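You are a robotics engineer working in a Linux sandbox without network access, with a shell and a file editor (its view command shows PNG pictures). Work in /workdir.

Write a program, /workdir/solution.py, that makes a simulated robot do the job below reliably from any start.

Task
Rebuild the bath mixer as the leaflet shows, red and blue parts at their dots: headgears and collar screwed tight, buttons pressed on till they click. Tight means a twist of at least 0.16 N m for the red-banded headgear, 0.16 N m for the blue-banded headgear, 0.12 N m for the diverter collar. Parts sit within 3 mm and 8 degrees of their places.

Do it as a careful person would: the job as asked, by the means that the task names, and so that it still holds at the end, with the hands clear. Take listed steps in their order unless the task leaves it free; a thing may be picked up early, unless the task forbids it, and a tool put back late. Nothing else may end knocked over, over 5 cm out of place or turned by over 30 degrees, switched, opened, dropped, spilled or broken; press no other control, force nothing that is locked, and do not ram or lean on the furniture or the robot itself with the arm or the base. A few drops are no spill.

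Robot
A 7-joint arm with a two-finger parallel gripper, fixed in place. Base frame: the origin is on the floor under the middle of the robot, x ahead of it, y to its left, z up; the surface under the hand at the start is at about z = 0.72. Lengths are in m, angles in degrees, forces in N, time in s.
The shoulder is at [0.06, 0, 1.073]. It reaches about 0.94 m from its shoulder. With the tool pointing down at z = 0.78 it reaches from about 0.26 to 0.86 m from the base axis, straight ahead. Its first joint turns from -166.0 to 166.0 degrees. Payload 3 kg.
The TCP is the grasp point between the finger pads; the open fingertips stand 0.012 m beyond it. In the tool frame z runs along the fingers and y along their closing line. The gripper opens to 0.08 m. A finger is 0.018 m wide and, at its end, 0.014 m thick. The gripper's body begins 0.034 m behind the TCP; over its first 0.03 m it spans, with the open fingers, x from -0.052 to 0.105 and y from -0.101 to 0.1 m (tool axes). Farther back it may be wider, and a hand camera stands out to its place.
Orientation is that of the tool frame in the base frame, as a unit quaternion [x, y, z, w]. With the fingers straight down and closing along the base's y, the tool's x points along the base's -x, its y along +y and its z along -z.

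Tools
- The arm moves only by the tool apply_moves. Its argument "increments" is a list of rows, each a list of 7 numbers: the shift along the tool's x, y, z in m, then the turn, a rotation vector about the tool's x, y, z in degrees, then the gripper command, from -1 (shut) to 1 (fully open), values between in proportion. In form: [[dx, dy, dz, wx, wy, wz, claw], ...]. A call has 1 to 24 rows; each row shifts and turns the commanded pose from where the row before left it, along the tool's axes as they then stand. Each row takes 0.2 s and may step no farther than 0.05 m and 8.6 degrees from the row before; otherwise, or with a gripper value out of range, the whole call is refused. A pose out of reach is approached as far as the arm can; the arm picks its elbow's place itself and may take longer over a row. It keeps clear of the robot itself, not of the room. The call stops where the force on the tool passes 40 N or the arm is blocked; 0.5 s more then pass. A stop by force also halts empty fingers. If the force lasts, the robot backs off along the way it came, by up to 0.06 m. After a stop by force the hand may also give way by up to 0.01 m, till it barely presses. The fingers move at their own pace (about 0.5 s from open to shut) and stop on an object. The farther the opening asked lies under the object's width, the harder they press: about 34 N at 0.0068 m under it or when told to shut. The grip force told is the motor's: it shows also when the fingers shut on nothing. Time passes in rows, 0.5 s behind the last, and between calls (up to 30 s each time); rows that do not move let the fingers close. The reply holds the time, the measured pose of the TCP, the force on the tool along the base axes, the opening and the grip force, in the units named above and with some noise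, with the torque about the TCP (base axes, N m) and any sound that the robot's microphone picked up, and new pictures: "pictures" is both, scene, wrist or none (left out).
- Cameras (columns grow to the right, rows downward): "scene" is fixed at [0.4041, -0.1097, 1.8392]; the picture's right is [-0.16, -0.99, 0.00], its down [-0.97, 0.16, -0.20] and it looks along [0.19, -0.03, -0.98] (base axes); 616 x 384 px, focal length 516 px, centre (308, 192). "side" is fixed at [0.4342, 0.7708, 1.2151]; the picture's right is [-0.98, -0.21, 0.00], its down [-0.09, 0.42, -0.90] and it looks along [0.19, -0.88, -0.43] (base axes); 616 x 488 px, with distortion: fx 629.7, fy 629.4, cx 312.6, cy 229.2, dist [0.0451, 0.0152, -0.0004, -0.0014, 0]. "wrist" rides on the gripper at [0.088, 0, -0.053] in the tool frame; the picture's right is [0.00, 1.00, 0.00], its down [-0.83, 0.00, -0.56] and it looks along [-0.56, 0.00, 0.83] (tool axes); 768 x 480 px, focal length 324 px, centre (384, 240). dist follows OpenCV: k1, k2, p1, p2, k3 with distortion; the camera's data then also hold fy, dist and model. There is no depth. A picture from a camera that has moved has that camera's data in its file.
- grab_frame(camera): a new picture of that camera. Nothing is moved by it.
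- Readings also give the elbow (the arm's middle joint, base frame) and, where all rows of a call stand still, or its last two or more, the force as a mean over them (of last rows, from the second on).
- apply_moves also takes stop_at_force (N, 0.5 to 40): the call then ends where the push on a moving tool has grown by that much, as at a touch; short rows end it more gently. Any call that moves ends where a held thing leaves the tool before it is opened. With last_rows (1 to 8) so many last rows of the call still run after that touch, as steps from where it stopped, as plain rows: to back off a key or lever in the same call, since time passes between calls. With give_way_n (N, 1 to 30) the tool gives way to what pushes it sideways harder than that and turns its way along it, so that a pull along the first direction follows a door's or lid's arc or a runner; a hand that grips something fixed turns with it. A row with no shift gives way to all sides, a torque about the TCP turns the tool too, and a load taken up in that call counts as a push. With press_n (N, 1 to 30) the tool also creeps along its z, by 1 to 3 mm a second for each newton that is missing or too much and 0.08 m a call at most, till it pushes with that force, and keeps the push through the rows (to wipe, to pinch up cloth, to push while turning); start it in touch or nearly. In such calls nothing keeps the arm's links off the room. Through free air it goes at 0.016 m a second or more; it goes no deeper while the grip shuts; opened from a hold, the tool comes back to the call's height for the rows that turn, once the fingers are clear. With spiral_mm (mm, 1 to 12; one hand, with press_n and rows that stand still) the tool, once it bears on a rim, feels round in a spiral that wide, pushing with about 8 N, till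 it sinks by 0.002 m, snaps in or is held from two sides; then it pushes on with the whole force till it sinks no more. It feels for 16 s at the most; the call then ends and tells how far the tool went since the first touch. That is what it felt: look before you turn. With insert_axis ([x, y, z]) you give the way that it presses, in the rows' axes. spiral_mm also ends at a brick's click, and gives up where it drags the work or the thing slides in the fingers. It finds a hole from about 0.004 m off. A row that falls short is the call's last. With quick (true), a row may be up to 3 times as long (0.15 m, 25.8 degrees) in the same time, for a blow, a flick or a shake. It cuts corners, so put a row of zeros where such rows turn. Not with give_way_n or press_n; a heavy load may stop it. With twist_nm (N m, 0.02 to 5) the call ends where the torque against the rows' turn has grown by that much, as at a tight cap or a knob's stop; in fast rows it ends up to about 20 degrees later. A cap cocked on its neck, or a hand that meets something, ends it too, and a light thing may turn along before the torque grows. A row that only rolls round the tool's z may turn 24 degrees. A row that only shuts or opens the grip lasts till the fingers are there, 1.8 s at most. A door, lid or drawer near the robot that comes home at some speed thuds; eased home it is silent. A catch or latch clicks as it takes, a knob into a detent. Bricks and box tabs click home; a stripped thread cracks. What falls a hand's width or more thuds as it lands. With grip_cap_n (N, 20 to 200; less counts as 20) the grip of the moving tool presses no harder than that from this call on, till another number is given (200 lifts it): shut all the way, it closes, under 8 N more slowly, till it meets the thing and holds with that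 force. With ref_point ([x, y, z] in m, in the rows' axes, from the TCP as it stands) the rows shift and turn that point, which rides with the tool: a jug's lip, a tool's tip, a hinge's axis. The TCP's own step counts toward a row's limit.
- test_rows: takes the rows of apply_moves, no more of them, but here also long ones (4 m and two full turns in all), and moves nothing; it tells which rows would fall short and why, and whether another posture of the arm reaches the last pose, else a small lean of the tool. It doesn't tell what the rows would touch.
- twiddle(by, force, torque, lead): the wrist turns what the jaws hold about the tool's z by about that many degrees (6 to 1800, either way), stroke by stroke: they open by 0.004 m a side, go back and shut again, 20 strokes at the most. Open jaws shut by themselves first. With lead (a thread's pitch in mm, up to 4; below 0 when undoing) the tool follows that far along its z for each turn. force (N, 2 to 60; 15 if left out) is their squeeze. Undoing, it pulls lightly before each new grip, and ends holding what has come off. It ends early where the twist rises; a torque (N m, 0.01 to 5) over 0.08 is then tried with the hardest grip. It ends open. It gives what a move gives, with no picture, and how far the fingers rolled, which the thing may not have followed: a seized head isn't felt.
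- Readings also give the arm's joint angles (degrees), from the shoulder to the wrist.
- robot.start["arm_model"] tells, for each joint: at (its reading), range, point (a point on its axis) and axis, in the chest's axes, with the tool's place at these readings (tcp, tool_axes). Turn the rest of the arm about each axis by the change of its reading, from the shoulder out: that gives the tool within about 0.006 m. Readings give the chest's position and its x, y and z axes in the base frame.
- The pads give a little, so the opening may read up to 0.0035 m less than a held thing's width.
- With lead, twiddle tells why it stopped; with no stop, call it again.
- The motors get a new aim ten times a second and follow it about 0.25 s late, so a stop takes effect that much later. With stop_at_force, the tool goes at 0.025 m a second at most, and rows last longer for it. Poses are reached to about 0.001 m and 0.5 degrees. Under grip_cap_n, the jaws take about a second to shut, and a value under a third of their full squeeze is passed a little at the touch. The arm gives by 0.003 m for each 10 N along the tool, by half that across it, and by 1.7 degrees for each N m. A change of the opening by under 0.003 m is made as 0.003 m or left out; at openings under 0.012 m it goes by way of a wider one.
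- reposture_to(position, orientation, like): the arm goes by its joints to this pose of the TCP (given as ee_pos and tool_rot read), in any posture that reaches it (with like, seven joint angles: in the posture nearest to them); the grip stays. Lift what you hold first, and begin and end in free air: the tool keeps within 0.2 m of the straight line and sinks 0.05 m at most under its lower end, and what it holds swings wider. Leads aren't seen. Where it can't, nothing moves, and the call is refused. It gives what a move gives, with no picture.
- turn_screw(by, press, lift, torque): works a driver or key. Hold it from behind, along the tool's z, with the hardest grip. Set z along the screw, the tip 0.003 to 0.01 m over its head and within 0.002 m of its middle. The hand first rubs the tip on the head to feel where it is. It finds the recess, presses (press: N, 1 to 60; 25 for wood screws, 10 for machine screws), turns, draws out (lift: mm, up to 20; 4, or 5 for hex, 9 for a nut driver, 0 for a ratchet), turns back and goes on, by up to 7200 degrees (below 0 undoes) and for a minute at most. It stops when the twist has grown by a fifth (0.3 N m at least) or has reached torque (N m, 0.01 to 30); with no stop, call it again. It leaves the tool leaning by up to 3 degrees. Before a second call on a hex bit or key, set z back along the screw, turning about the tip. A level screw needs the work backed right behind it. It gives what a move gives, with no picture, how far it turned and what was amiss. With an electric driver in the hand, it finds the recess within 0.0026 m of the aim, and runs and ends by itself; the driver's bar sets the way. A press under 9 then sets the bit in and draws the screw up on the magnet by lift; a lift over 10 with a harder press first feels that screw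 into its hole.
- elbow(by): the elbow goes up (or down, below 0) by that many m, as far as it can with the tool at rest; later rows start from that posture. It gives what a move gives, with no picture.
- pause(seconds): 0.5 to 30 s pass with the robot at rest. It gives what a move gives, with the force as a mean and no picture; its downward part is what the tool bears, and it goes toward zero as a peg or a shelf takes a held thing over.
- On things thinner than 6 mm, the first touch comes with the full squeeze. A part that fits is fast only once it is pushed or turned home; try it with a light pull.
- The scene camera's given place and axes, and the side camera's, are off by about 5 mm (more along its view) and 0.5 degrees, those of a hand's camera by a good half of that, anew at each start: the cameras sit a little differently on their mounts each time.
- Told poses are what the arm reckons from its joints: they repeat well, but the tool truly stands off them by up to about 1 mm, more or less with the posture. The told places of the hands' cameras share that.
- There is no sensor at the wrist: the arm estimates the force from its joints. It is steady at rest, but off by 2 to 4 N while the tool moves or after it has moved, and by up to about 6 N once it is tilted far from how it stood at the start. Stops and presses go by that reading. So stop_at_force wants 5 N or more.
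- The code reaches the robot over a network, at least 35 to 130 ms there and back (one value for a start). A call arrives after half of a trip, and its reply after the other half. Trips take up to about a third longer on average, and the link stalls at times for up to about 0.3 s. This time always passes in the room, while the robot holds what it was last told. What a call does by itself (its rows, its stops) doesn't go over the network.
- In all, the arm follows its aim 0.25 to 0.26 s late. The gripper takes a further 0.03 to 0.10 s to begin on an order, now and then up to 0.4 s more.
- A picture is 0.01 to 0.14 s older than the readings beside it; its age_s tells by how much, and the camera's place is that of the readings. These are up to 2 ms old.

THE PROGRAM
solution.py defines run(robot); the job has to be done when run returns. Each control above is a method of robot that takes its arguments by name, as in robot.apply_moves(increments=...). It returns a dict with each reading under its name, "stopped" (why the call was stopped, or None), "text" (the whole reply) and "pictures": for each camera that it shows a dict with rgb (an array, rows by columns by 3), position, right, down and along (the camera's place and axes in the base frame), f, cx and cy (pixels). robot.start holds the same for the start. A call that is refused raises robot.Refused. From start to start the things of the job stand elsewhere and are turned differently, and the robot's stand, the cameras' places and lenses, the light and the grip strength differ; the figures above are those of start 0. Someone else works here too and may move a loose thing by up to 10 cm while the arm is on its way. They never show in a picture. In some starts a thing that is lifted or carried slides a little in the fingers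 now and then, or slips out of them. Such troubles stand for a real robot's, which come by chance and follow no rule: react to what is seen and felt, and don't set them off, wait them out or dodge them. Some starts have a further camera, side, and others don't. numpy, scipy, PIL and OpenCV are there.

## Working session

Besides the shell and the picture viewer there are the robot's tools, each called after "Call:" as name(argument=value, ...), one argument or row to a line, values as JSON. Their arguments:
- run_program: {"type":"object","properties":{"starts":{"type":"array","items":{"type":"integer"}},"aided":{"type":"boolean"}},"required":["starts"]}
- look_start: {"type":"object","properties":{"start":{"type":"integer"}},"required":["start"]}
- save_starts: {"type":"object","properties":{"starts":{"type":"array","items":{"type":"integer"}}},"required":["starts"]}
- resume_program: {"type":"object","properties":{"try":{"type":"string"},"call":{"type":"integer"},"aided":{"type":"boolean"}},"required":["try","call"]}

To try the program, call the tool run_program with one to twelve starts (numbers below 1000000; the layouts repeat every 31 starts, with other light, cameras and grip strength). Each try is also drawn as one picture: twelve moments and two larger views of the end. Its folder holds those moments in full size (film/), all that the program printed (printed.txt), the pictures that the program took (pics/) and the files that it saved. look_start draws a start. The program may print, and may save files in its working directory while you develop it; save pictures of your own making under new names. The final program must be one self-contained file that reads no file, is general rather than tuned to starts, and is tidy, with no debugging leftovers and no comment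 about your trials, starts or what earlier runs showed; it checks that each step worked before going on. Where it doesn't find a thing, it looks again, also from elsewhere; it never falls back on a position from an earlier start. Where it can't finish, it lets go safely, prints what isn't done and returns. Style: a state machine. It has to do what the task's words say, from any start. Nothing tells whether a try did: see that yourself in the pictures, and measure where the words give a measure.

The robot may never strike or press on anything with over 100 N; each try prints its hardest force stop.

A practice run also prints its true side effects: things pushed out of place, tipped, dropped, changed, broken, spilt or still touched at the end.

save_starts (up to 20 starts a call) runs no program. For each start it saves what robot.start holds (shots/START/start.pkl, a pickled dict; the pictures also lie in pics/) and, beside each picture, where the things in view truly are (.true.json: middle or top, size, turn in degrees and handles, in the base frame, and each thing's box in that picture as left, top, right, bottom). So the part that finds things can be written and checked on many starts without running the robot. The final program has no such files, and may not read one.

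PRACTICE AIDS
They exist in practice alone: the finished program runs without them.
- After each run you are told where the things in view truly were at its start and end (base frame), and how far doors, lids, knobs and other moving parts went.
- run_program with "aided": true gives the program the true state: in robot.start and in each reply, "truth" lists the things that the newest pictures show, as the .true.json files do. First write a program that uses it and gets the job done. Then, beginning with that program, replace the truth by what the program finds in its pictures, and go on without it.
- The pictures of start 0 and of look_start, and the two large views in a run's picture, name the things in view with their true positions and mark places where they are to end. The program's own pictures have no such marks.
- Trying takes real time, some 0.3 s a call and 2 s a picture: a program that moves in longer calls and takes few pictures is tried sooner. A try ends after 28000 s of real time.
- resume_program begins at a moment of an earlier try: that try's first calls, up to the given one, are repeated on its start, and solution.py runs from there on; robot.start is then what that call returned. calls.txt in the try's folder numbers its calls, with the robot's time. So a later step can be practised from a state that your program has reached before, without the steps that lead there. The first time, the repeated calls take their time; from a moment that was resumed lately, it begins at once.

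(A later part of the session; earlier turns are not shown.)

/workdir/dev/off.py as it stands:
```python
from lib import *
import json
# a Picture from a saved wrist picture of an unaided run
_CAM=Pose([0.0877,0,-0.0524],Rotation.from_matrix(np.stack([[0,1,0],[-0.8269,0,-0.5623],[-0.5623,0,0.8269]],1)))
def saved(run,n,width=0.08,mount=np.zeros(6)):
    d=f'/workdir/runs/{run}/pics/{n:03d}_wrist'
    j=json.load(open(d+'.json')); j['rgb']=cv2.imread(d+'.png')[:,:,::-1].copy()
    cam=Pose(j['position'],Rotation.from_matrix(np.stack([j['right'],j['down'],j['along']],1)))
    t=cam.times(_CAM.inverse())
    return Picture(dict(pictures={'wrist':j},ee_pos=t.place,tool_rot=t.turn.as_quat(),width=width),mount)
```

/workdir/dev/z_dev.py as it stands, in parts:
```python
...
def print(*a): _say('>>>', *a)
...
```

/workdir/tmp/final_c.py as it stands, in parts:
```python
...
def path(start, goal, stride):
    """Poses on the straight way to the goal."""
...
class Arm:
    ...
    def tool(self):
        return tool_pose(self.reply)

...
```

Call:
run_program(
  starts=[136,137,138,139,140,141,142,143,144,145,146,147],
  aided=false,
)

```text
start 136: the program ran to its end; ended at 1349 s after 878 calls; force stops 0; side effects: none; picture: runs/044_start136/film.png
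truly, at the start (base frame, m): bath mixer body middle [0.517, 0.491, 0.766], turned -49.0 degrees; tap jumper middle [0.219, 0.672, 0.737], turned -45.0 degrees; fibre sealing ring middle [0.304, 0.587, 0.734], turned -45.0 degrees; bell shroud middle [0.325, 0.649, 0.742], turned -38.0 degrees; crosshead handle middle [0.311, 0.761, 0.732], turned 0.0 degrees; tap jumper middle [0.632, 0.277, 0.737], turned -49.0 degrees; fibre sealing ring middle [0.71, 0.186, 0.734], turned -49.0 degrees; bell shroud middle [0.763, 0.232, 0.742], turned -49.0 degrees; crosshead handle middle [0.731, 0.359, 0.732], turned -4.0 degrees; diverter piston middle [0.409, 0.674, 0.747], turned -45.0 degrees; red-banded headgear middle [0.262, 0.714, 0.754], turned -45.0 degrees; red tap button middle [0.365, 0.716, 0.73], turned -45.0 degrees; blue-banded headgear middle [0.678, 0.316, 0.754], turned -49.0 degrees; blue tap button middle [0.781, 0.31, 0.73], turned -49.0 degrees; diverter collar middle [0.821, 0.265, 0.731], turned -49.0 degrees
truly, at the end (base frame, m): bath mixer body middle [0.516, 0.49, 0.766], turned -49.0 degrees; tap jumper middle [0.479, 0.578, 0.802], turned -74.0 degrees; fibre sealing ring middle [0.48, 0.578, 0.797], turned -64.0 degrees; bell shroud middle [0.479, 0.578, 0.813], turned -55.0 degrees; crosshead handle middle [0.479, 0.578, 0.84], turned 42.0 degrees; tap jumper middle [0.598, 0.443, 0.802], turned -28.0 degrees; fibre sealing ring middle [0.598, 0.443, 0.797], turned -18.0 degrees; bell shroud middle [0.598, 0.443, 0.813], turned -28.0 degrees; crosshead handle middle [0.598, 0.443, 0.84], turned -48.0 degrees; diverter piston middle [0.538, 0.51, 0.813], turned -64.0 degrees; red-banded headgear middle [0.479, 0.578, 0.826], turned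 -33.0 degrees; red tap button middle [0.479, 0.578, 0.855], turned -63.0 degrees; blue-banded headgear middle [0.598, 0.443, 0.826], turned -6.0 degrees; blue tap button middle [0.598, 0.443, 0.856], turned -28.0 degrees; diverter collar middle [0.539, 0.511, 0.809], turned 31.0 degrees; cold tap tray middle [0.721, 0.274, 0.728], turned -49.0 degrees
The diverter piston is fitted.
The diverter collar bears a twist of 0.30 N m.
The diverter collar is fitted.
The hot jumper is fitted.
The cold jumper is fitted.
The hot ring is fitted.
The cold ring is fitted.
The hot headgear bears a twist of 0.38 N m.
The hot headgear is fitted.
The cold headgear bears a twist of 0.37 N m.
The cold headgear is fitted.
The hot shroud is fitted.
The cold shroud is fitted.
The hot handle is fitted.
The cold handle is fitted.
The hot button is fitted.
The cold button is fitted.
The mixer is rebuilt.

start 137: the program ran to its end; ended at 1390 s after 874 calls; force stops 0; side effects: none; picture: runs/044_start137/film.png
truly, at the start (base frame, m): bath mixer body middle [0.504, 0.478, 0.766], turned -41.0 degrees; tap jumper middle [0.219, 0.672, 0.737], turned -45.0 degrees; fibre sealing ring middle [0.304, 0.587, 0.734], turned -45.0 degrees; bell shroud middle [0.343, 0.655, 0.742], turned -77.0 degrees; crosshead handle middle [0.311, 0.761, 0.732], turned 0.0 degrees; tap jumper middle [0.629, 0.261, 0.737], turned -45.0 degrees; fibre sealing ring middle [0.714, 0.177, 0.734], turned -45.0 degrees; bell shroud middle [0.764, 0.226, 0.742], turned -45.0 degrees; crosshead handle middle [0.721, 0.351, 0.732], turned 0.0 degrees; diverter piston middle [0.409, 0.674, 0.747], turned -45.0 degrees; red-banded headgear middle [0.262, 0.714, 0.754], turned -45.0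 degrees; red tap button middle [0.371, 0.708, 0.73], turned 22.0 degrees; blue-banded headgear middle [0.672, 0.304, 0.754], turned -45.0 degrees; blue tap button middle [0.781, 0.312, 0.73], turned 143.0 degrees; diverter collar middle [0.819, 0.264, 0.731], turned -45.0 degrees; cold tap tray middle [0.72, 0.267, 0.728], turned -45.0 degrees
truly, at the end (base frame, m): bath mixer body middle [0.503, 0.478, 0.766], turned -41.0 degrees; tap jumper middle [0.455, 0.56, 0.802], turned -76.0 degrees; fibre sealing ring middle [0.455, 0.56, 0.797], turned -56.0 degrees; bell shroud middle [0.455, 0.56, 0.813], turned -88.0 degrees; crosshead handle middle [0.455, 0.56, 0.84], turned 50.0 degrees; tap jumper middle [0.591, 0.442, 0.802], turned -7.0 degrees; fibre sealing ring middle [0.591, 0.443, 0.797], turned -16.0 degrees; bell shroud middle [0.592, 0.442, 0.813], turned -26.0 degrees; crosshead handle middle [0.592, 0.442, 0.84], turned -42.0 degrees; diverter piston middle [0.523, 0.501, 0.813], turned -52.0 degrees; red-banded headgear middle [0.455, 0.56, 0.826], turned -27.0 degrees; red tap button middle [0.455, 0.56, 0.855], turned 10.0 degrees; blue-banded headgear middle [0.591, 0.442, 0.826], turned -6.0 degrees; blue tap button middle [0.591, 0.442, 0.856], turned 161.0 degrees; diverter collar middle [0.523, 0.501, 0.809], turned 36.0 degrees; cold tap tray middle [0.72, 0.264, 0.728], turned -45.0 degrees
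The diverter piston is fitted.
The diverter collar bears a twist of 0.27 N m.
The diverter collar is fitted.
The hot jumper is fitted.
The cold jumper is fitted.
The hot ring is fitted.
The cold ring is fitted.
The hot headgear bears a twist of 0.38 N m.
The hot headgear is fitted.
The cold headgear bears a twist of 0.37 N m.
The cold headgear is fitted.
The hot shroud is fitted.
The cold shroud is fitted.
The hot handle is fitted.
The cold handle is fitted.
The hot button is fitted.
The cold button is fitted.
The mixer is rebuilt.

start 138: the program ran to its end; ended at 1403 s after 860 calls; force stops 0; side effects: none; picture: runs/044_start138/film.png
truly, at the start (base frame, m): bath mixer body middle [0.546, 0.486, 0.766], turned -44.0 degrees; tap jumper middle [0.219, 0.672, 0.737], turned -45.0 degrees; fibre sealing ring middle [0.304, 0.587, 0.734], turned -45.0 degrees; bell shroud middle [0.354, 0.636, 0.742], turned -45.0 degrees; crosshead handle middle [0.311, 0.761, 0.732], turned 0.0 degrees; tap jumper middle [0.629, 0.262, 0.737], turned -45.0 degrees; fibre sealing ring middle [0.714, 0.177, 0.734], turned -45.0 degrees; bell shroud middle [0.754, 0.247, 0.742], turned 131.0 degrees; crosshead handle middle [0.721, 0.351, 0.732], turned 0.0 degrees; diverter piston middle [0.409, 0.675, 0.747], turned -45.0 degrees; red-banded headgear middle [0.262, 0.714, 0.754], turned -45.0 degrees; red tap button middle [0.365, 0.716, 0.73], turned -45.0 degrees; blue-banded headgear middle [0.672, 0.304, 0.754], turned -45.0 degrees; blue tap button middle [0.785, 0.296, 0.73], turned -25.0 degrees; diverter collar middle [0.819, 0.264, 0.731], turned -45.0 degrees; cold tap tray middle [0.72, 0.267, 0.728], turned -45.0 degrees
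truly, at the end (base frame, m): bath mixer body middle [0.547, 0.486, 0.766], turned -44.0 degrees; tap jumper middle [0.503, 0.57, 0.802], turned -78.0 degrees; fibre sealing ring middle [0.503, 0.57, 0.797], turned -56.0 degrees; bell shroud middle [0.503, 0.57, 0.813], turned -58.0 degrees; crosshead handle middle [0.503, 0.57, 0.84], turned 47.0 degrees; tap jumper middle [0.633, 0.446, 0.802], turned -32.0 degrees; fibre sealing ring middle [0.633, 0.445, 0.797], turned -19.0 degrees; bell shroud middle [0.633, 0.445, 0.813], turned 143.0 degrees; crosshead handle middle [0.633, 0.445, 0.84], turned -44.0 degrees; diverter piston middle [0.568, 0.508, 0.813], turned -56.0 degrees; red-banded headgear middle [0.503, 0.57, 0.826], turned -29.0 degrees; red tap button middle [0.503, 0.57, 0.856], turned -59.0 degrees; blue-banded headgear middle [0.633, 0.445, 0.826], turned -22.0 degrees; blue tap button middle [0.633, 0.445, 0.856], turned -8.0 degrees; diverter collar middle [0.568, 0.508, 0.809], turned 32.0 degrees; cold tap tray middle [0.718, 0.265, 0.728], turned -46.0 degrees
The diverter piston is fitted.
The diverter collar bears a twist of 0.30 N m.
The diverter collar is fitted.
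The hot jumper is fitted.
The cold jumper is fitted.
The hot ring is fitted.
The cold ring is fitted.
The hot headgear bears a twist of 0.35 N m.
The hot headgear is fitted.
The cold headgear bears a twist of 0.39 N m.
The cold headgear is fitted.
The hot shroud is fitted.
The cold shroud is fitted.
The hot handle is fitted.
The cold handle is fitted.
The hot button is fitted.
The cold button is fitted.
The mixer is rebuilt.

start 139: the program ran to its end; ended at 1347 s after 829 calls; force stops 0; side effects: none; picture: runs/044_start139/film.png
truly, at the start (base frame, m): bath mixer body middle [0.684, 0.008, 0.766], turned -96.0 degrees; tap jumper middle [0.592, 0.395, 0.737], turned -99.0 degrees; fibre sealing ring middle [0.572, 0.276, 0.734], turned -99.0 degrees; bell shroud middle [0.641, 0.265, 0.742], turned -99.0 degrees; crosshead handle middle [0.735, 0.371, 0.732], turned 102.0 degrees; tap jumper middle [0.58, -0.21, 0.737], turned -90.0 degrees; fibre sealing ring middle [0.58, -0.33, 0.734], turned -90.0 degrees; bell shroud middle [0.65, -0.33, 0.742], turned -90.0 degrees; crosshead handle middle [0.708, -0.212, 0.732], turned -45.0 degrees; diverter piston middle [0.705, 0.243, 0.747], turned -99.0 degrees; red-banded headgear middle [0.651, 0.385, 0.754], turned -99.0 degrees; red tap button middle [0.711, 0.281, 0.73], turned -13.0 degrees; blue-banded headgear middle [0.64, -0.21, 0.754], turned -90.0 degrees; blue tap button middle [0.72, -0.291, 0.73], turned -36.0 degrees; diverter collar middle [0.716, -0.342, 0.731], turned -90.0 degrees
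truly, at the end (base frame, m): bath mixer body middle [0.684, 0.007, 0.766], turned -96.0 degrees; tap jumper middle [0.723, 0.093, 0.802], turned 148.0 degrees; fibre sealing ring middle [0.724, 0.093, 0.797], turned -126.0 degrees; bell shroud middle [0.724, 0.093, 0.813], turned -137.0 degrees; crosshead handle middle [0.724, 0.093, 0.84], turned 175.0 degrees; tap jumper middle [0.705, -0.086, 0.802], turned -72.0 degrees; fibre sealing ring middle [0.705, -0.086, 0.797], turned -66.0 degrees; bell shroud middle [0.706, -0.086, 0.813], turned -65.0 degrees; crosshead handle middle [0.705, -0.086, 0.84], turned -97.0 degrees; diverter piston middle [0.715, 0.003, 0.813], turned -118.0 degrees; red-banded headgear middle [0.724, 0.093, 0.826], turned -94.0 degrees; red tap button middle [0.724, 0.093, 0.855], turned -19.0 degrees; blue-banded headgear middle [0.705, -0.086, 0.826], turned -47.0 degrees; blue tap button middle [0.705, -0.086, 0.855], turned -21.0 degrees; diverter collar middle [0.714, 0.004, 0.809], turned -15.0 degrees; cold tap tray middle [0.648, -0.27, 0.728], turned -90.0 degrees
The diverter piston is fitted.
The diverter collar bears a twist of 0.34 N m.
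The diverter collar is fitted.
The hot jumper is fitted.
The cold jumper is fitted.
The hot ring is fitted.
The cold ring is fitted.
The hot headgear bears a twist of 0.42 N m.
The hot headgear is fitted.
The cold headgear bears a twist of 0.34 N m.
The cold headgear is fitted.
The hot shroud is fitted.
The cold shroud is fitted.
The hot handle is fitted.
The cold handle is fitted.
The hot button is fitted.
The cold button is fitted.
The mixer is rebuilt.

start 140: the program ran to its end; ended at 1298 s after 823 calls; force stops 0; side effects: none; picture: runs/044_start140/film.png
truly, at the start (base frame, m): bath mixer body middle [0.614, 0.015, 0.766], turned -98.0 degrees; tap jumper middle [0.58, 0.37, 0.737], turned -90.0 degrees; fibre sealing ring middle [0.58, 0.25, 0.734], turned -90.0 degrees; bell shroud middle [0.65, 0.25, 0.742], turned -90.0 degrees; crosshead handle middle [0.708, 0.368, 0.732], turned -45.0 degrees; tap jumper middle [0.58, -0.21, 0.737], turned -90.0 degrees; fibre sealing ring middle [0.58, -0.33, 0.734], turned -90.0 degrees; bell shroud middle [0.65, -0.33, 0.742], turned -90.0 degrees; crosshead handle middle [0.708, -0.212, 0.732], turned -45.0 degrees; diverter piston middle [0.716, 0.238, 0.747], turned -90.0 degrees; red-banded headgear middle [0.64, 0.37, 0.754], turned -90.0 degrees; red tap button middle [0.727, 0.3, 0.73], turned 52.0 degrees; blue-banded headgear middle [0.64, -0.21, 0.754], turned -90.0 degrees; blue tap button middle [0.735, -0.295, 0.73], turned -42.0 degrees; diverter collar middle [0.716, -0.342, 0.731], turned -90.0 degrees; cold tap tray middle [0.648, -0.27, 0.728], turned -90.0 degrees
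truly, at the end (base frame, m): bath mixer body middle [0.614, 0.016, 0.766], turned -98.0 degrees; tap jumper middle [0.656, 0.101, 0.802], turned -116.0 degrees; fibre sealing ring middle [0.656, 0.101, 0.797], turned -107.0 degrees; bell shroud middle [0.656, 0.101, 0.813], turned -97.0 degrees; crosshead handle middle [0.656, 0.101, 0.84], turned -9.0 degrees; tap jumper middle [0.633, -0.078, 0.802], turned -71.0 degrees; fibre sealing ring middle [0.633, -0.077, 0.797], turned -68.0 degrees; bell shroud middle [0.633, -0.078, 0.813], turned -68.0 degrees; crosshead handle middle [0.633, -0.078, 0.84], turned -9.0 degrees; diverter piston middle [0.644, 0.012, 0.813], turned -107.0 degrees; red-banded headgear middle [0.656, 0.101, 0.826], turned -82.0 degrees; red tap button middle [0.656, 0.101, 0.855], turned 54.0 degrees; blue-banded headgear middle [0.632, -0.078, 0.826], turned -51.0 degrees; blue tap button middle [0.632, -0.078, 0.855], turned -49.0 degrees; diverter collar middle [0.644, 0.011, 0.809], turned -58.0 degrees; cold tap tray middle [0.648, -0.27, 0.728], turned -90.0 degrees
The diverter piston is fitted.
The diverter collar bears a twist of 0.34 N m.
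The diverter collar is fitted.
The hot jumper is fitted.
The cold jumper is fitted.
The hot ring is fitted.
The cold ring is fitted.
The hot headgear bears a twist of 0.48 N m.
The hot headgear is fitted.
The cold headgear bears a twist of 0.41 N m.
The cold headgear is fitted.
The hot shroud is fitted.
The cold shroud is fitted.
The hot handle is fitted.
The cold handle is fitted.
The hot button is fitted.
The cold button is fitted.
The mixer is rebuilt.

start 141: the program ran to its end; ended at 1330 s after 850 calls; force stops 0; side effects: none; picture: runs/044_start141/film.png
truly, at the start (base frame, m): bath mixer body middle [0.704, -0.075, 0.766], turned -91.0 degrees; tap jumper middle [0.68, 0.27, 0.737], turned -90.0 degrees; fibre sealing ring middle [0.68, 0.15, 0.734], turned -90.0 degrees; bell shroud middle [0.732, 0.19, 0.742], turned 90.0 degrees; crosshead handle middle [0.808, 0.268, 0.732], turned -45.0 degrees; tap jumper middle [0.68, -0.31, 0.737], turned -90.0 degrees; fibre sealing ring middle [0.68, -0.43, 0.734], turned -90.0 degrees; bell shroud middle [0.708, -0.37, 0.742], turned -164.0 degrees; crosshead handle middle [0.808, -0.312, 0.732], turned -45.0 degrees; diverter piston middle [0.816, 0.138, 0.747], turned -90.0 degrees; red-banded headgear middle [0.74, 0.27, 0.754], turned -90.0 degrees; red tap button middle [0.837, 0.181, 0.73], turned 135.0 degrees; blue-banded headgear middle [0.74, -0.31, 0.754], turned -90.0 degrees; blue tap button middle [0.814, -0.382, 0.73], turned -90.0 degrees; diverter collar middle [0.816, -0.442, 0.731], turned -90.0 degrees
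truly, at the end (base frame, m): bath mixer body middle [0.704, -0.075, 0.766], turned -91.0 degrees; tap jumper middle [0.737, 0.015, 0.802], turned -111.0 degrees; fibre sealing ring middle [0.737, 0.015, 0.797], turned -103.0 degrees; bell shroud middle [0.737, 0.014, 0.813], turned 69.0 degrees; crosshead handle middle [0.737, 0.015, 0.84], turned -2.0 degrees; tap jumper middle [0.733, -0.166, 0.802], turned -72.0 degrees; fibre sealing ring middle [0.733, -0.165, 0.797], turned -112.0 degrees; bell shroud middle [0.732, -0.166, 0.813], turned -134.0 degrees; crosshead handle middle [0.733, -0.165, 0.84], turned -93.0 degrees; diverter piston middle [0.735, -0.075, 0.813], turned -112.0 degrees; red-banded headgear middle [0.737, 0.015, 0.826], turned -85.0 degrees; red tap button middle [0.737, 0.015, 0.855], turned 133.0 degrees; blue-banded headgear middle [0.732, -0.165, 0.826], turned -45.0 degrees; blue tap button middle [0.732, -0.165, 0.855], turned -73.0 degrees; diverter collar middle [0.735, -0.075, 0.809], turned -31.0 degrees; cold tap tray middle [0.745, -0.371, 0.728], turned -90.0 degrees
The diverter piston is fitted.
The diverter collar bears a twist of 0.48 N m.
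The diverter collar is fitted.
The hot jumper is fitted.
The cold jumper is fitted.
The hot ring is fitted.
The cold ring is fitted.
The hot headgear bears a twist of 0.43 N m.
The hot headgear is fitted.
The cold headgear bears a twist of 0.50 N m.
The cold headgear is fitted.
The hot shroud is fitted.
The cold shroud is fitted.
The hot handle is fitted.
The cold handle is fitted.
The hot button is fitted.
The cold button is fitted.
The mixer is rebuilt.

start 142: the program ran to its end; ended at 1356 s after 830 calls; force stops 0; side effects: none; picture: runs/044_start142/film.png
truly, at the start (base frame, m): bath mixer body middle [0.654, -0.065, 0.766], turned -89.0 degrees; tap jumper middle [0.58, 0.27, 0.737], turned -90.0 degrees; fibre sealing ring middle [0.58, 0.15, 0.734], turned -90.0 degrees; bell shroud middle [0.65, 0.15, 0.742], turned -90.0 degrees; crosshead handle middle [0.708, 0.268, 0.732], turned -45.0 degrees; tap jumper middle [0.58, -0.31, 0.737], turned -90.0 degrees; fibre sealing ring middle [0.58, -0.43, 0.734], turned -90.0 degrees; bell shroud middle [0.642, -0.404, 0.742], turned 25.0 degrees; crosshead handle middle [0.708, -0.312, 0.732], turned -45.0 degrees; diverter piston middle [0.716, 0.138, 0.747], turned -90.0 degrees; red-banded headgear middle [0.64, 0.27, 0.754], turned -90.0 degrees; red tap button middle [0.727, 0.175, 0.73], turned -33.0 degrees; blue-banded headgear middle [0.64, -0.31, 0.754], turned -90.0 degrees; blue tap button middle [0.732, -0.385, 0.73], turned -18.0 degrees; diverter collar middle [0.716, -0.442, 0.731], turned -90.0 degrees; cold tap tray middle [0.648, -0.37, 0.728], turned -90.0 degrees
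truly, at the end (base frame, m): bath mixer body middle [0.655, -0.064, 0.766], turned -89.0 degrees; tap jumper middle [0.685, 0.026, 0.802], turned -122.0 degrees; fibre sealing ring middle [0.684, 0.027, 0.797], turned -109.0 degrees; bell shroud middle [0.684, 0.027, 0.813], turned -78.0 degrees; crosshead handle middle [0.685, 0.027, 0.84], turned -88.0 degrees; tap jumper middle [0.688, -0.153, 0.802], turned -72.0 degrees; fibre sealing ring middle [0.688, -0.153, 0.797], turned -69.0 degrees; bell shroud middle [0.688, -0.153, 0.813], turned 57.0 degrees; crosshead handle middle [0.688, -0.153, 0.84], turned -90.0 degrees; diverter piston middle [0.686, -0.063, 0.813], turned -110.0 degrees; red-banded headgear middle [0.684, 0.027, 0.826], turned -77.0 degrees; red tap button middle [0.684, 0.027, 0.855], turned -38.0 degrees; blue-banded headgear middle [0.688, -0.153, 0.826], turned -40.0 degrees; blue tap button middle [0.688, -0.154, 0.856], turned -29.0 degrees; diverter collar middle [0.686, -0.063, 0.809], turned -29.0 degrees; cold tap tray middle [0.647, -0.37, 0.728], turned -90.0 degrees
The diverter piston is fitted.
The diverter collar bears a twist of 0.62 N m.
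The diverter collar is fitted.
The hot jumper is fitted.
The cold jumper is fitted.
The hot ring is fitted.
The cold ring is fitted.
The hot headgear bears a twist of 0.47 N m.
The hot headgear is fitted.
The cold headgear bears a twist of 0.28 N m.
The cold headgear is fitted.
The hot shroud is fitted.
The cold shroud is fitted.
The hot handle is fitted.
The cold handle is fitted.
The hot button is fitted.
The cold button is fitted.
The mixer is rebuilt.

start 143: the program ran to its end; ended at 1318 s after 800 calls; force stops 0; side effects: none; picture: runs/044_start143/film.png
truly, at the start (base frame, m): bath mixer body middle [0.414, 0.525, 0.766], turned -50.0 degrees; tap jumper middle [0.149, 0.742, 0.737], turned -45.0 degrees; fibre sealing ring middle [0.233, 0.658, 0.734], turned -45.0 degrees; bell shroud middle [0.283, 0.707, 0.742], turned -45.0 degrees; crosshead handle middle [0.241, 0.832, 0.732], turned 0.0 degrees; tap jumper middle [0.559, 0.332, 0.737], turned -45.0 degrees; fibre sealing ring middle [0.644, 0.247, 0.734], turned -45.0 degrees; bell shroud middle [0.693, 0.297, 0.742], turned -45.0 degrees; crosshead handle middle [0.651, 0.421, 0.732], turned 0.0 degrees; diverter piston middle [0.338, 0.745, 0.747], turned -45.0 degrees; red-banded headgear middle [0.191, 0.785, 0.754], turned -45.0 degrees; red tap button middle [0.294, 0.786, 0.73], turned -45.0 degrees; blue-banded headgear middle [0.601, 0.375, 0.754], turned -45.0 degrees; blue tap button middle [0.717, 0.397, 0.73], turned 137.0 degrees; diverter collar middle [0.748, 0.335, 0.731], turned -45.0 degrees
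truly, at the end (base frame, m): bath mixer body middle [0.413, 0.525, 0.766], turned -50.0 degrees; tap jumper middle [0.379, 0.613, 0.802], turned -76.0 degrees; fibre sealing ring middle [0.379, 0.613, 0.797], turned -25.0 degrees; bell shroud middle [0.379, 0.613, 0.813], turned -65.0 degrees; crosshead handle middle [0.379, 0.613, 0.84], turned 41.0 degrees; tap jumper middle [0.495, 0.475, 0.802], turned -25.0 degrees; fibre sealing ring middle [0.495, 0.475, 0.797], turned -15.0 degrees; bell shroud middle [0.495, 0.475, 0.813], turned -25.0 degrees; crosshead handle middle [0.495, 0.475, 0.84], turned 40.0 degrees; diverter piston middle [0.437, 0.544, 0.813], turned -73.0 degrees; red-banded headgear middle [0.379, 0.613, 0.826], turned -45.0 degrees; red tap button middle [0.379, 0.613, 0.855], turned -67.0 degrees; blue-banded headgear middle [0.495, 0.476, 0.826], turned 2.0 degrees; blue tap button middle [0.495, 0.476, 0.855], turned 136.0 degrees; diverter collar middle [0.437, 0.544, 0.809], turned 33.0 degrees; cold tap tray middle [0.649, 0.338, 0.728], turned -45.0 degrees
The diverter piston is fitted.
The diverter collar bears a twist of 0.36 N m.
The diverter collar is fitted.
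The hot jumper is fitted.
The cold jumper is fitted.
The hot ring is fitted.
The cold ring is fitted.
The hot headgear bears a twist of 0.36 N m.
The hot headgear is fitted.
The cold headgear bears a twist of 0.46 N m.
The cold headgear is fitted.
The hot shroud is fitted.
The cold shroud is fitted.
The hot handle is fitted.
The cold handle is fitted.
The hot button is fitted.
The cold button is fitted.
The mixer is rebuilt.

start 144: the program ran to its end; ended at 1400 s after 873 calls; force stops 0; side effects: none; picture: runs/044_start144/film.png
truly, at the start (base frame, m): bath mixer body middle [0.609, -0.036, 0.766], turned -90.0 degrees; tap jumper middle [0.601, 0.342, 0.737], turned -101.0 degrees; fibre sealing ring middle [0.579, 0.224, 0.734], turned -101.0 degrees; bell shroud middle [0.627, 0.278, 0.742], turned -166.0 degrees; crosshead handle middle [0.727, 0.316, 0.732], turned -56.0 degrees; tap jumper middle [0.58, -0.26, 0.737], turned -90.0 degrees; fibre sealing ring middle [0.58, -0.38, 0.734], turned -90.0 degrees; bell shroud middle [0.65, -0.38, 0.742], turned -90.0 degrees; crosshead handle middle [0.708, -0.262, 0.732], turned -45.0 degrees; diverter piston middle [0.71, 0.187, 0.747], turned -101.0 degrees; red-banded headgear middle [0.66, 0.331, 0.754], turned -101.0 degrees; red tap button middle [0.72, 0.246, 0.73], turned -101.0 degrees; blue-banded headgear middle [0.64, -0.26, 0.754], turned -90.0 degrees; blue tap button middle [0.714, -0.332, 0.73], turned -90.0 degrees; diverter collar middle [0.716, -0.392, 0.731], turned -90.0 degrees; fuse shield tray middle [0.503, 0.1, 0.598], turned -90.0 degrees
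truly, at the end (base frame, m): bath mixer body middle [0.608, -0.037, 0.766], turned -90.0 degrees; tap jumper middle [0.638, 0.053, 0.802], turned -128.0 degrees; fibre sealing ring middle [0.639, 0.053, 0.797], turned -121.0 degrees; bell shroud middle [0.639, 0.053, 0.813], turned 165.0 degrees; crosshead handle middle [0.639, 0.053, 0.84], turned 2.0 degrees; tap jumper middle [0.639, -0.126, 0.802], turned -74.0 degrees; fibre sealing ring middle [0.64, -0.127, 0.797], turned -70.0 degrees; bell shroud middle [0.639, -0.127, 0.813], turned -65.0 degrees; crosshead handle middle [0.639, -0.127, 0.84], turned -90.0 degrees; diverter piston middle [0.639, -0.037, 0.813], turned -133.0 degrees; red-banded headgear middle [0.639, 0.053, 0.826], turned -102.0 degrees; red tap button middle [0.639, 0.053, 0.855], turned -119.0 degrees; blue-banded headgear middle [0.639, -0.127, 0.826], turned -54.0 degrees; blue tap button middle [0.639, -0.127, 0.855], turned -83.0 degrees; diverter collar middle [0.639, -0.037, 0.809], turned -31.0 degrees; cold tap tray middle [0.648, -0.32, 0.728], turned -90.0 degrees
The diverter piston is fitted.
The diverter collar bears a twist of 0.49 N m.
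The diverter collar is fitted.
The hot jumper is fitted.
The cold jumper is fitted.
The hot ring is fitted.
The cold ring is fitted.
The hot headgear bears a twist of 0.28 N m.
The hot headgear is fitted.
The cold headgear bears a twist of 0.41 N m.
The cold headgear is fitted.
The hot shroud is fitted.
The cold shroud is fitted.
The hot handle is fitted.
The cold handle is fitted.
The hot button is fitted.
The cold button is fitted.
The mixer is rebuilt.

start 145: the program ran to its end; ended at 1358 s after 861 calls; force stops 0; side effects: none; picture: runs/044_start145/film.png
truly, at the start (base frame, m): bath mixer body middle [0.49, 0.458, 0.766], turned -46.0 degrees; tap jumper middle [0.219, 0.672, 0.737], turned -45.0 degrees; fibre sealing ring middle [0.304, 0.587, 0.734], turned -45.0 degrees; bell shroud middle [0.284, 0.66, 0.742], turned -54.0 degrees; crosshead handle middle [0.311, 0.761, 0.732], turned 0.0 degrees; tap jumper middle [0.619, 0.275, 0.737], turned -48.0 degrees; fibre sealing ring middle [0.7, 0.186, 0.734], turned -48.0 degrees; bell shroud middle [0.751, 0.233, 0.742], turned -48.0 degrees; crosshead handle middle [0.735, 0.361, 0.732], turned -37.0 degrees; diverter piston middle [0.409, 0.675, 0.747], turned -45.0 degrees; red-banded headgear middle [0.262, 0.714, 0.754], turned -45.0 degrees; red tap button middle [0.365, 0.716, 0.73], turned -45.0 degrees; blue-banded headgear middle [0.663, 0.315, 0.754], turned -48.0 degrees; blue tap button middle [0.766, 0.312, 0.73], turned -48.0 degrees; diverter collar middle [0.808, 0.269, 0.731], turned -48.0 degrees; hot tap tray middle [0.31, 0.677, 0.728], turned -45.0 degrees
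truly, at the end (base frame, m): bath mixer body middle [0.488, 0.458, 0.766], turned -46.0 degrees; tap jumper middle [0.448, 0.545, 0.802], turned -71.0 degrees; fibre sealing ring middle [0.448, 0.545, 0.797], turned -61.0 degrees; bell shroud middle [0.448, 0.544, 0.813], turned -71.0 degrees; crosshead handle middle [0.448, 0.544, 0.84], turned 45.0 degrees; tap jumper middle [0.573, 0.414, 0.802], turned -34.0 degrees; fibre sealing ring middle [0.573, 0.415, 0.797], turned -25.0 degrees; bell shroud middle [0.573, 0.414, 0.813], turned -24.0 degrees; crosshead handle middle [0.573, 0.414, 0.84], turned -46.0 degrees; diverter piston middle [0.511, 0.48, 0.813], turned -49.0 degrees; red-banded headgear middle [0.448, 0.545, 0.826], turned -33.0 degrees; red tap button middle [0.448, 0.545, 0.855], turned -62.0 degrees; blue-banded headgear middle [0.573, 0.414, 0.826], turned -5.0 degrees; blue tap button middle [0.573, 0.414, 0.855], turned -36.0 degrees; diverter collar middle [0.51, 0.479, 0.809], turned 26.0 degrees; cold tap tray middle [0.709, 0.274, 0.728], turned -48.0 degrees
The diverter piston is fitted.
The diverter collar bears a twist of 0.33 N m.
The diverter collar is fitted.
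The hot jumper is fitted.
The cold jumper is fitted.
The hot ring is fitted.
The cold ring is fitted.
The hot headgear bears a twist of 0.42 N m.
The hot headgear is fitted.
The cold headgear bears a twist of 0.35 N m.
The cold headgear is fitted.
The hot shroud is fitted.
The cold shroud is fitted.
The hot handle is fitted.
The cold handle is fitted.
The hot button is fitted.
The cold button is fitted.
The mixer is rebuilt.

start 146: the program ran to its end; ended at 1255 s after 827 calls; force stops 1, the hardest at 40 N; side effects: none; picture: runs/044_start146/film.png
truly, at the start (base frame, m): bath mixer body middle [0.609, -0.048, 0.766], turned -90.0 degrees; tap jumper middle [0.58, 0.32, 0.737], turned -90.0 degrees; fibre sealing ring middle [0.58, 0.2, 0.734], turned -90.0 degrees; bell shroud middle [0.65, 0.2, 0.742], turned -90.0 degrees; crosshead handle middle [0.708, 0.318, 0.732], turned -45.0 degrees; tap jumper middle [0.58, -0.26, 0.737], turned -90.0 degrees; fibre sealing ring middle [0.58, -0.38, 0.734], turned -90.0 degrees; bell shroud middle [0.656, -0.348, 0.742], turned 67.0 degrees; crosshead handle middle [0.708, -0.262, 0.732], turned -45.0 degrees; diverter piston middle [0.716, 0.188, 0.747], turned -90.0 degrees; red-banded headgear middle [0.64, 0.32, 0.754], turned -90.0 degrees; red tap button middle [0.714, 0.248, 0.73], turned -90.0 degrees; blue-banded headgear middle [0.64, -0.26, 0.754], turned -90.0 degrees; blue tap button middle [0.714, -0.332, 0.73], turned -90.0 degrees; diverter collar middle [0.716, -0.392, 0.731], turned -90.0 degrees
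truly, at the end (base frame, m): bath mixer body middle [0.608, -0.047, 0.766], turned -90.0 degrees; tap jumper middle [0.639, 0.043, 0.802], turned -120.0 degrees; fibre sealing ring middle [0.64, 0.043, 0.797], turned -110.0 degrees; bell shroud middle [0.64, 0.043, 0.813], turned -109.0 degrees; crosshead handle middle [0.639, 0.043, 0.84], turned -1.0 degrees; tap jumper middle [0.64, -0.137, 0.802], turned -69.0 degrees; fibre sealing ring middle [0.639, -0.137, 0.797], turned -70.0 degrees; bell shroud middle [0.64, -0.137, 0.813], turned 87.0 degrees; crosshead handle middle [0.639, -0.137, 0.84], turned -91.0 degrees; diverter piston middle [0.639, -0.047, 0.813], turned -120.0 degrees; red-banded headgear middle [0.639, 0.043, 0.826], turned -96.0 degrees; red tap button middle [0.639, 0.043, 0.855], turned -111.0 degrees; blue-banded headgear middle [0.639, -0.137, 0.826], turned -44.0 degrees; blue tap button middle [0.639, -0.137, 0.855], turned -80.0 degrees; diverter collar middle [0.639, -0.047, 0.809], turned 46.0 degrees; cold tap tray middle [0.648, -0.32, 0.728], turned -90.0 degrees
The diverter piston is fitted.
The diverter collar bears a twist of 0.31 N m.
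The diverter collar is fitted.
The hot jumper is fitted.
The cold jumper is fitted.
The hot ring is fitted.
The cold ring is fitted.
The hot headgear bears a twist of 0.58 N m.
The hot headgear is fitted.
The cold headgear bears a twist of 0.50 N m.
The cold headgear is fitted.
The hot shroud is fitted.
The cold shroud is fitted.
The hot handle is fitted.
The cold handle is fitted.
The hot button is fitted.
The cold button is fitted.
The mixer is rebuilt.

start 147: the program ran to its end; ended at 1483 s after 948 calls; force stops 0; side effects: none; picture: runs/044_start147/film.png
truly, at the start (base frame, m): bath mixer body middle [0.456, 0.491, 0.766], turned -37.0 degrees; tap jumper middle [0.184, 0.707, 0.737], turned -45.0 degrees; fibre sealing ring middle [0.269, 0.622, 0.734], turned -45.0 degrees; bell shroud middle [0.245, 0.677, 0.742], turned -37.0 degrees; crosshead handle middle [0.276, 0.796, 0.732], turned 0.0 degrees; tap jumper middle [0.594, 0.297, 0.737], turned -45.0 degrees; fibre sealing ring middle [0.679, 0.212, 0.734], turned -45.0 degrees; bell shroud middle [0.728, 0.261, 0.742], turned -45.0 degrees; crosshead handle middle [0.686, 0.386, 0.732], turned 0.0 degrees; diverter piston middle [0.374, 0.71, 0.747], turned -45.0 degrees; red-banded headgear middle [0.226, 0.749, 0.754], turned -45.0 degrees; red tap button middle [0.352, 0.77, 0.73], turned -61.0 degrees; blue-banded headgear middle [0.636, 0.339, 0.754], turned -45.0 degrees; blue tap button middle [0.74, 0.341, 0.73], turned -45.0 degrees; diverter collar middle [0.784, 0.3, 0.731], turned -45.0 degrees
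truly, at the end (base frame, m): bath mixer body middle [0.457, 0.492, 0.766], turned -37.0 degrees; tap jumper middle [0.404, 0.571, 0.802], turned -71.0 degrees; fibre sealing ring middle [0.403, 0.57, 0.797], turned -52.0 degrees; bell shroud middle [0.403, 0.57, 0.813], turned -44.0 degrees; crosshead handle middle [0.403, 0.57, 0.84], turned 53.0 degrees; tap jumper middle [0.548, 0.464, 0.802], turned -34.0 degrees; fibre sealing ring middle [0.548, 0.462, 0.797], turned -41.0 degrees; bell shroud middle [0.548, 0.463, 0.813], turned -22.0 degrees; crosshead handle middle [0.547, 0.463, 0.84], turned 142.0 degrees; diverter piston middle [0.475, 0.517, 0.813], turned -73.0 degrees; red-banded headgear middle [0.403, 0.57, 0.826], turned -32.0 degrees; red tap button middle [0.403, 0.57, 0.856], turned -40.0 degrees; blue-banded headgear middle [0.548, 0.463, 0.826], turned -5.0 degrees; blue tap button middle [0.548, 0.463, 0.856], turned -30.0 degrees; diverter collar middle [0.475, 0.517, 0.809], turned 28.0 degrees; cold tap tray middle [0.684, 0.302, 0.728], turned -45.0 degrees
The diverter piston is fitted.
The diverter collar bears a twist of 0.30 N m.
The diverter collar is fitted.
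The hot jumper is fitted.
The cold jumper is fitted.
The hot ring is fitted.
The cold ring is fitted.
The hot headgear bears a twist of 0.27 N m.
The hot headgear is fitted.
The cold headgear bears a twist of 0.27 N m.
The cold headgear is fitted.
The hot shroud is fitted.
The cold shroud is fitted.
The hot handle is fitted.
The cold handle is fitted.
The hot button is fitted.
The cold button is fitted.
The mixer is rebuilt.
```

```bash
cd /workdir; md5sum solution.py tmp/final_c.py; grep -hE "slipped|stopped|Not done" runs/04[34]_*/printed.txt | sort | uniq -c; for r in runs/044_*; do echo -n "$(ls $r/pics/*_wrist.png | wc -l) "; done; echo; grep -nE "#" solution.py | grep -viE "# -----" | grep -iE "start [0-9]|run |trial|debug"; ./py - <<'EOF'
from off import *
run='044_start147'
ns=sorted(int(os.path.basename(p)[:3]) for p in glob.glob(f'runs/{run}/pics/*_wrist.png'))
out=[];prev=None
for n in ns:
    t=saved(run,n).tool.place
    if t[2]<0.775: out.append(f"{n}:{t[0]:.3f},{t[1]:.3f}")
print(' '.join(out))
EOF
```

```text
86658363f2512d321a773a9a22f8ddb0  solution.py
86658363f2512d321a773a9a22f8ddb0  tmp/final_c.py
180 177 173 168 170 172 171 171 177 177 172 178 
1209:        self.visits = Counter()         # how often each state has run for the part in workTraceback (most recent call last):
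  File "<stdin>", line 6, in <module>
  File "/workdir/dev/off.py", line 7, in saved
    j=json.load(open(d+'.json')); j['rgb']=cv2.imread(d+'.png')[:,:,::-1].copy()
                ~~~~^^^^^^^^^^^
FileNotFoundError: [Errno 2] No such file or directory: '/workdir/runs/044_start147/pics/100_wrist.json'
```

View /workdir/runs/044_start147/film.png

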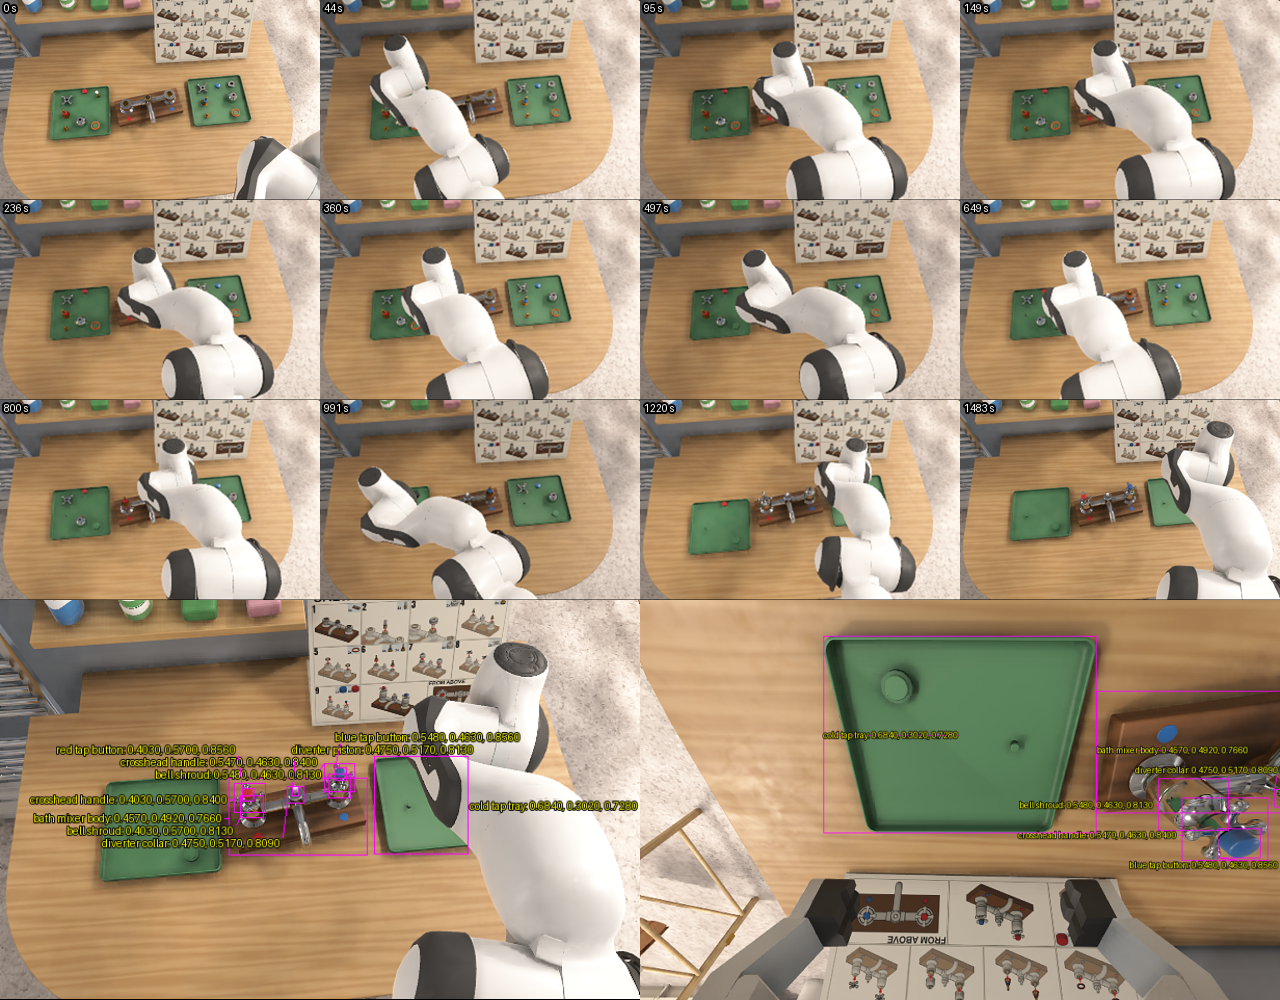

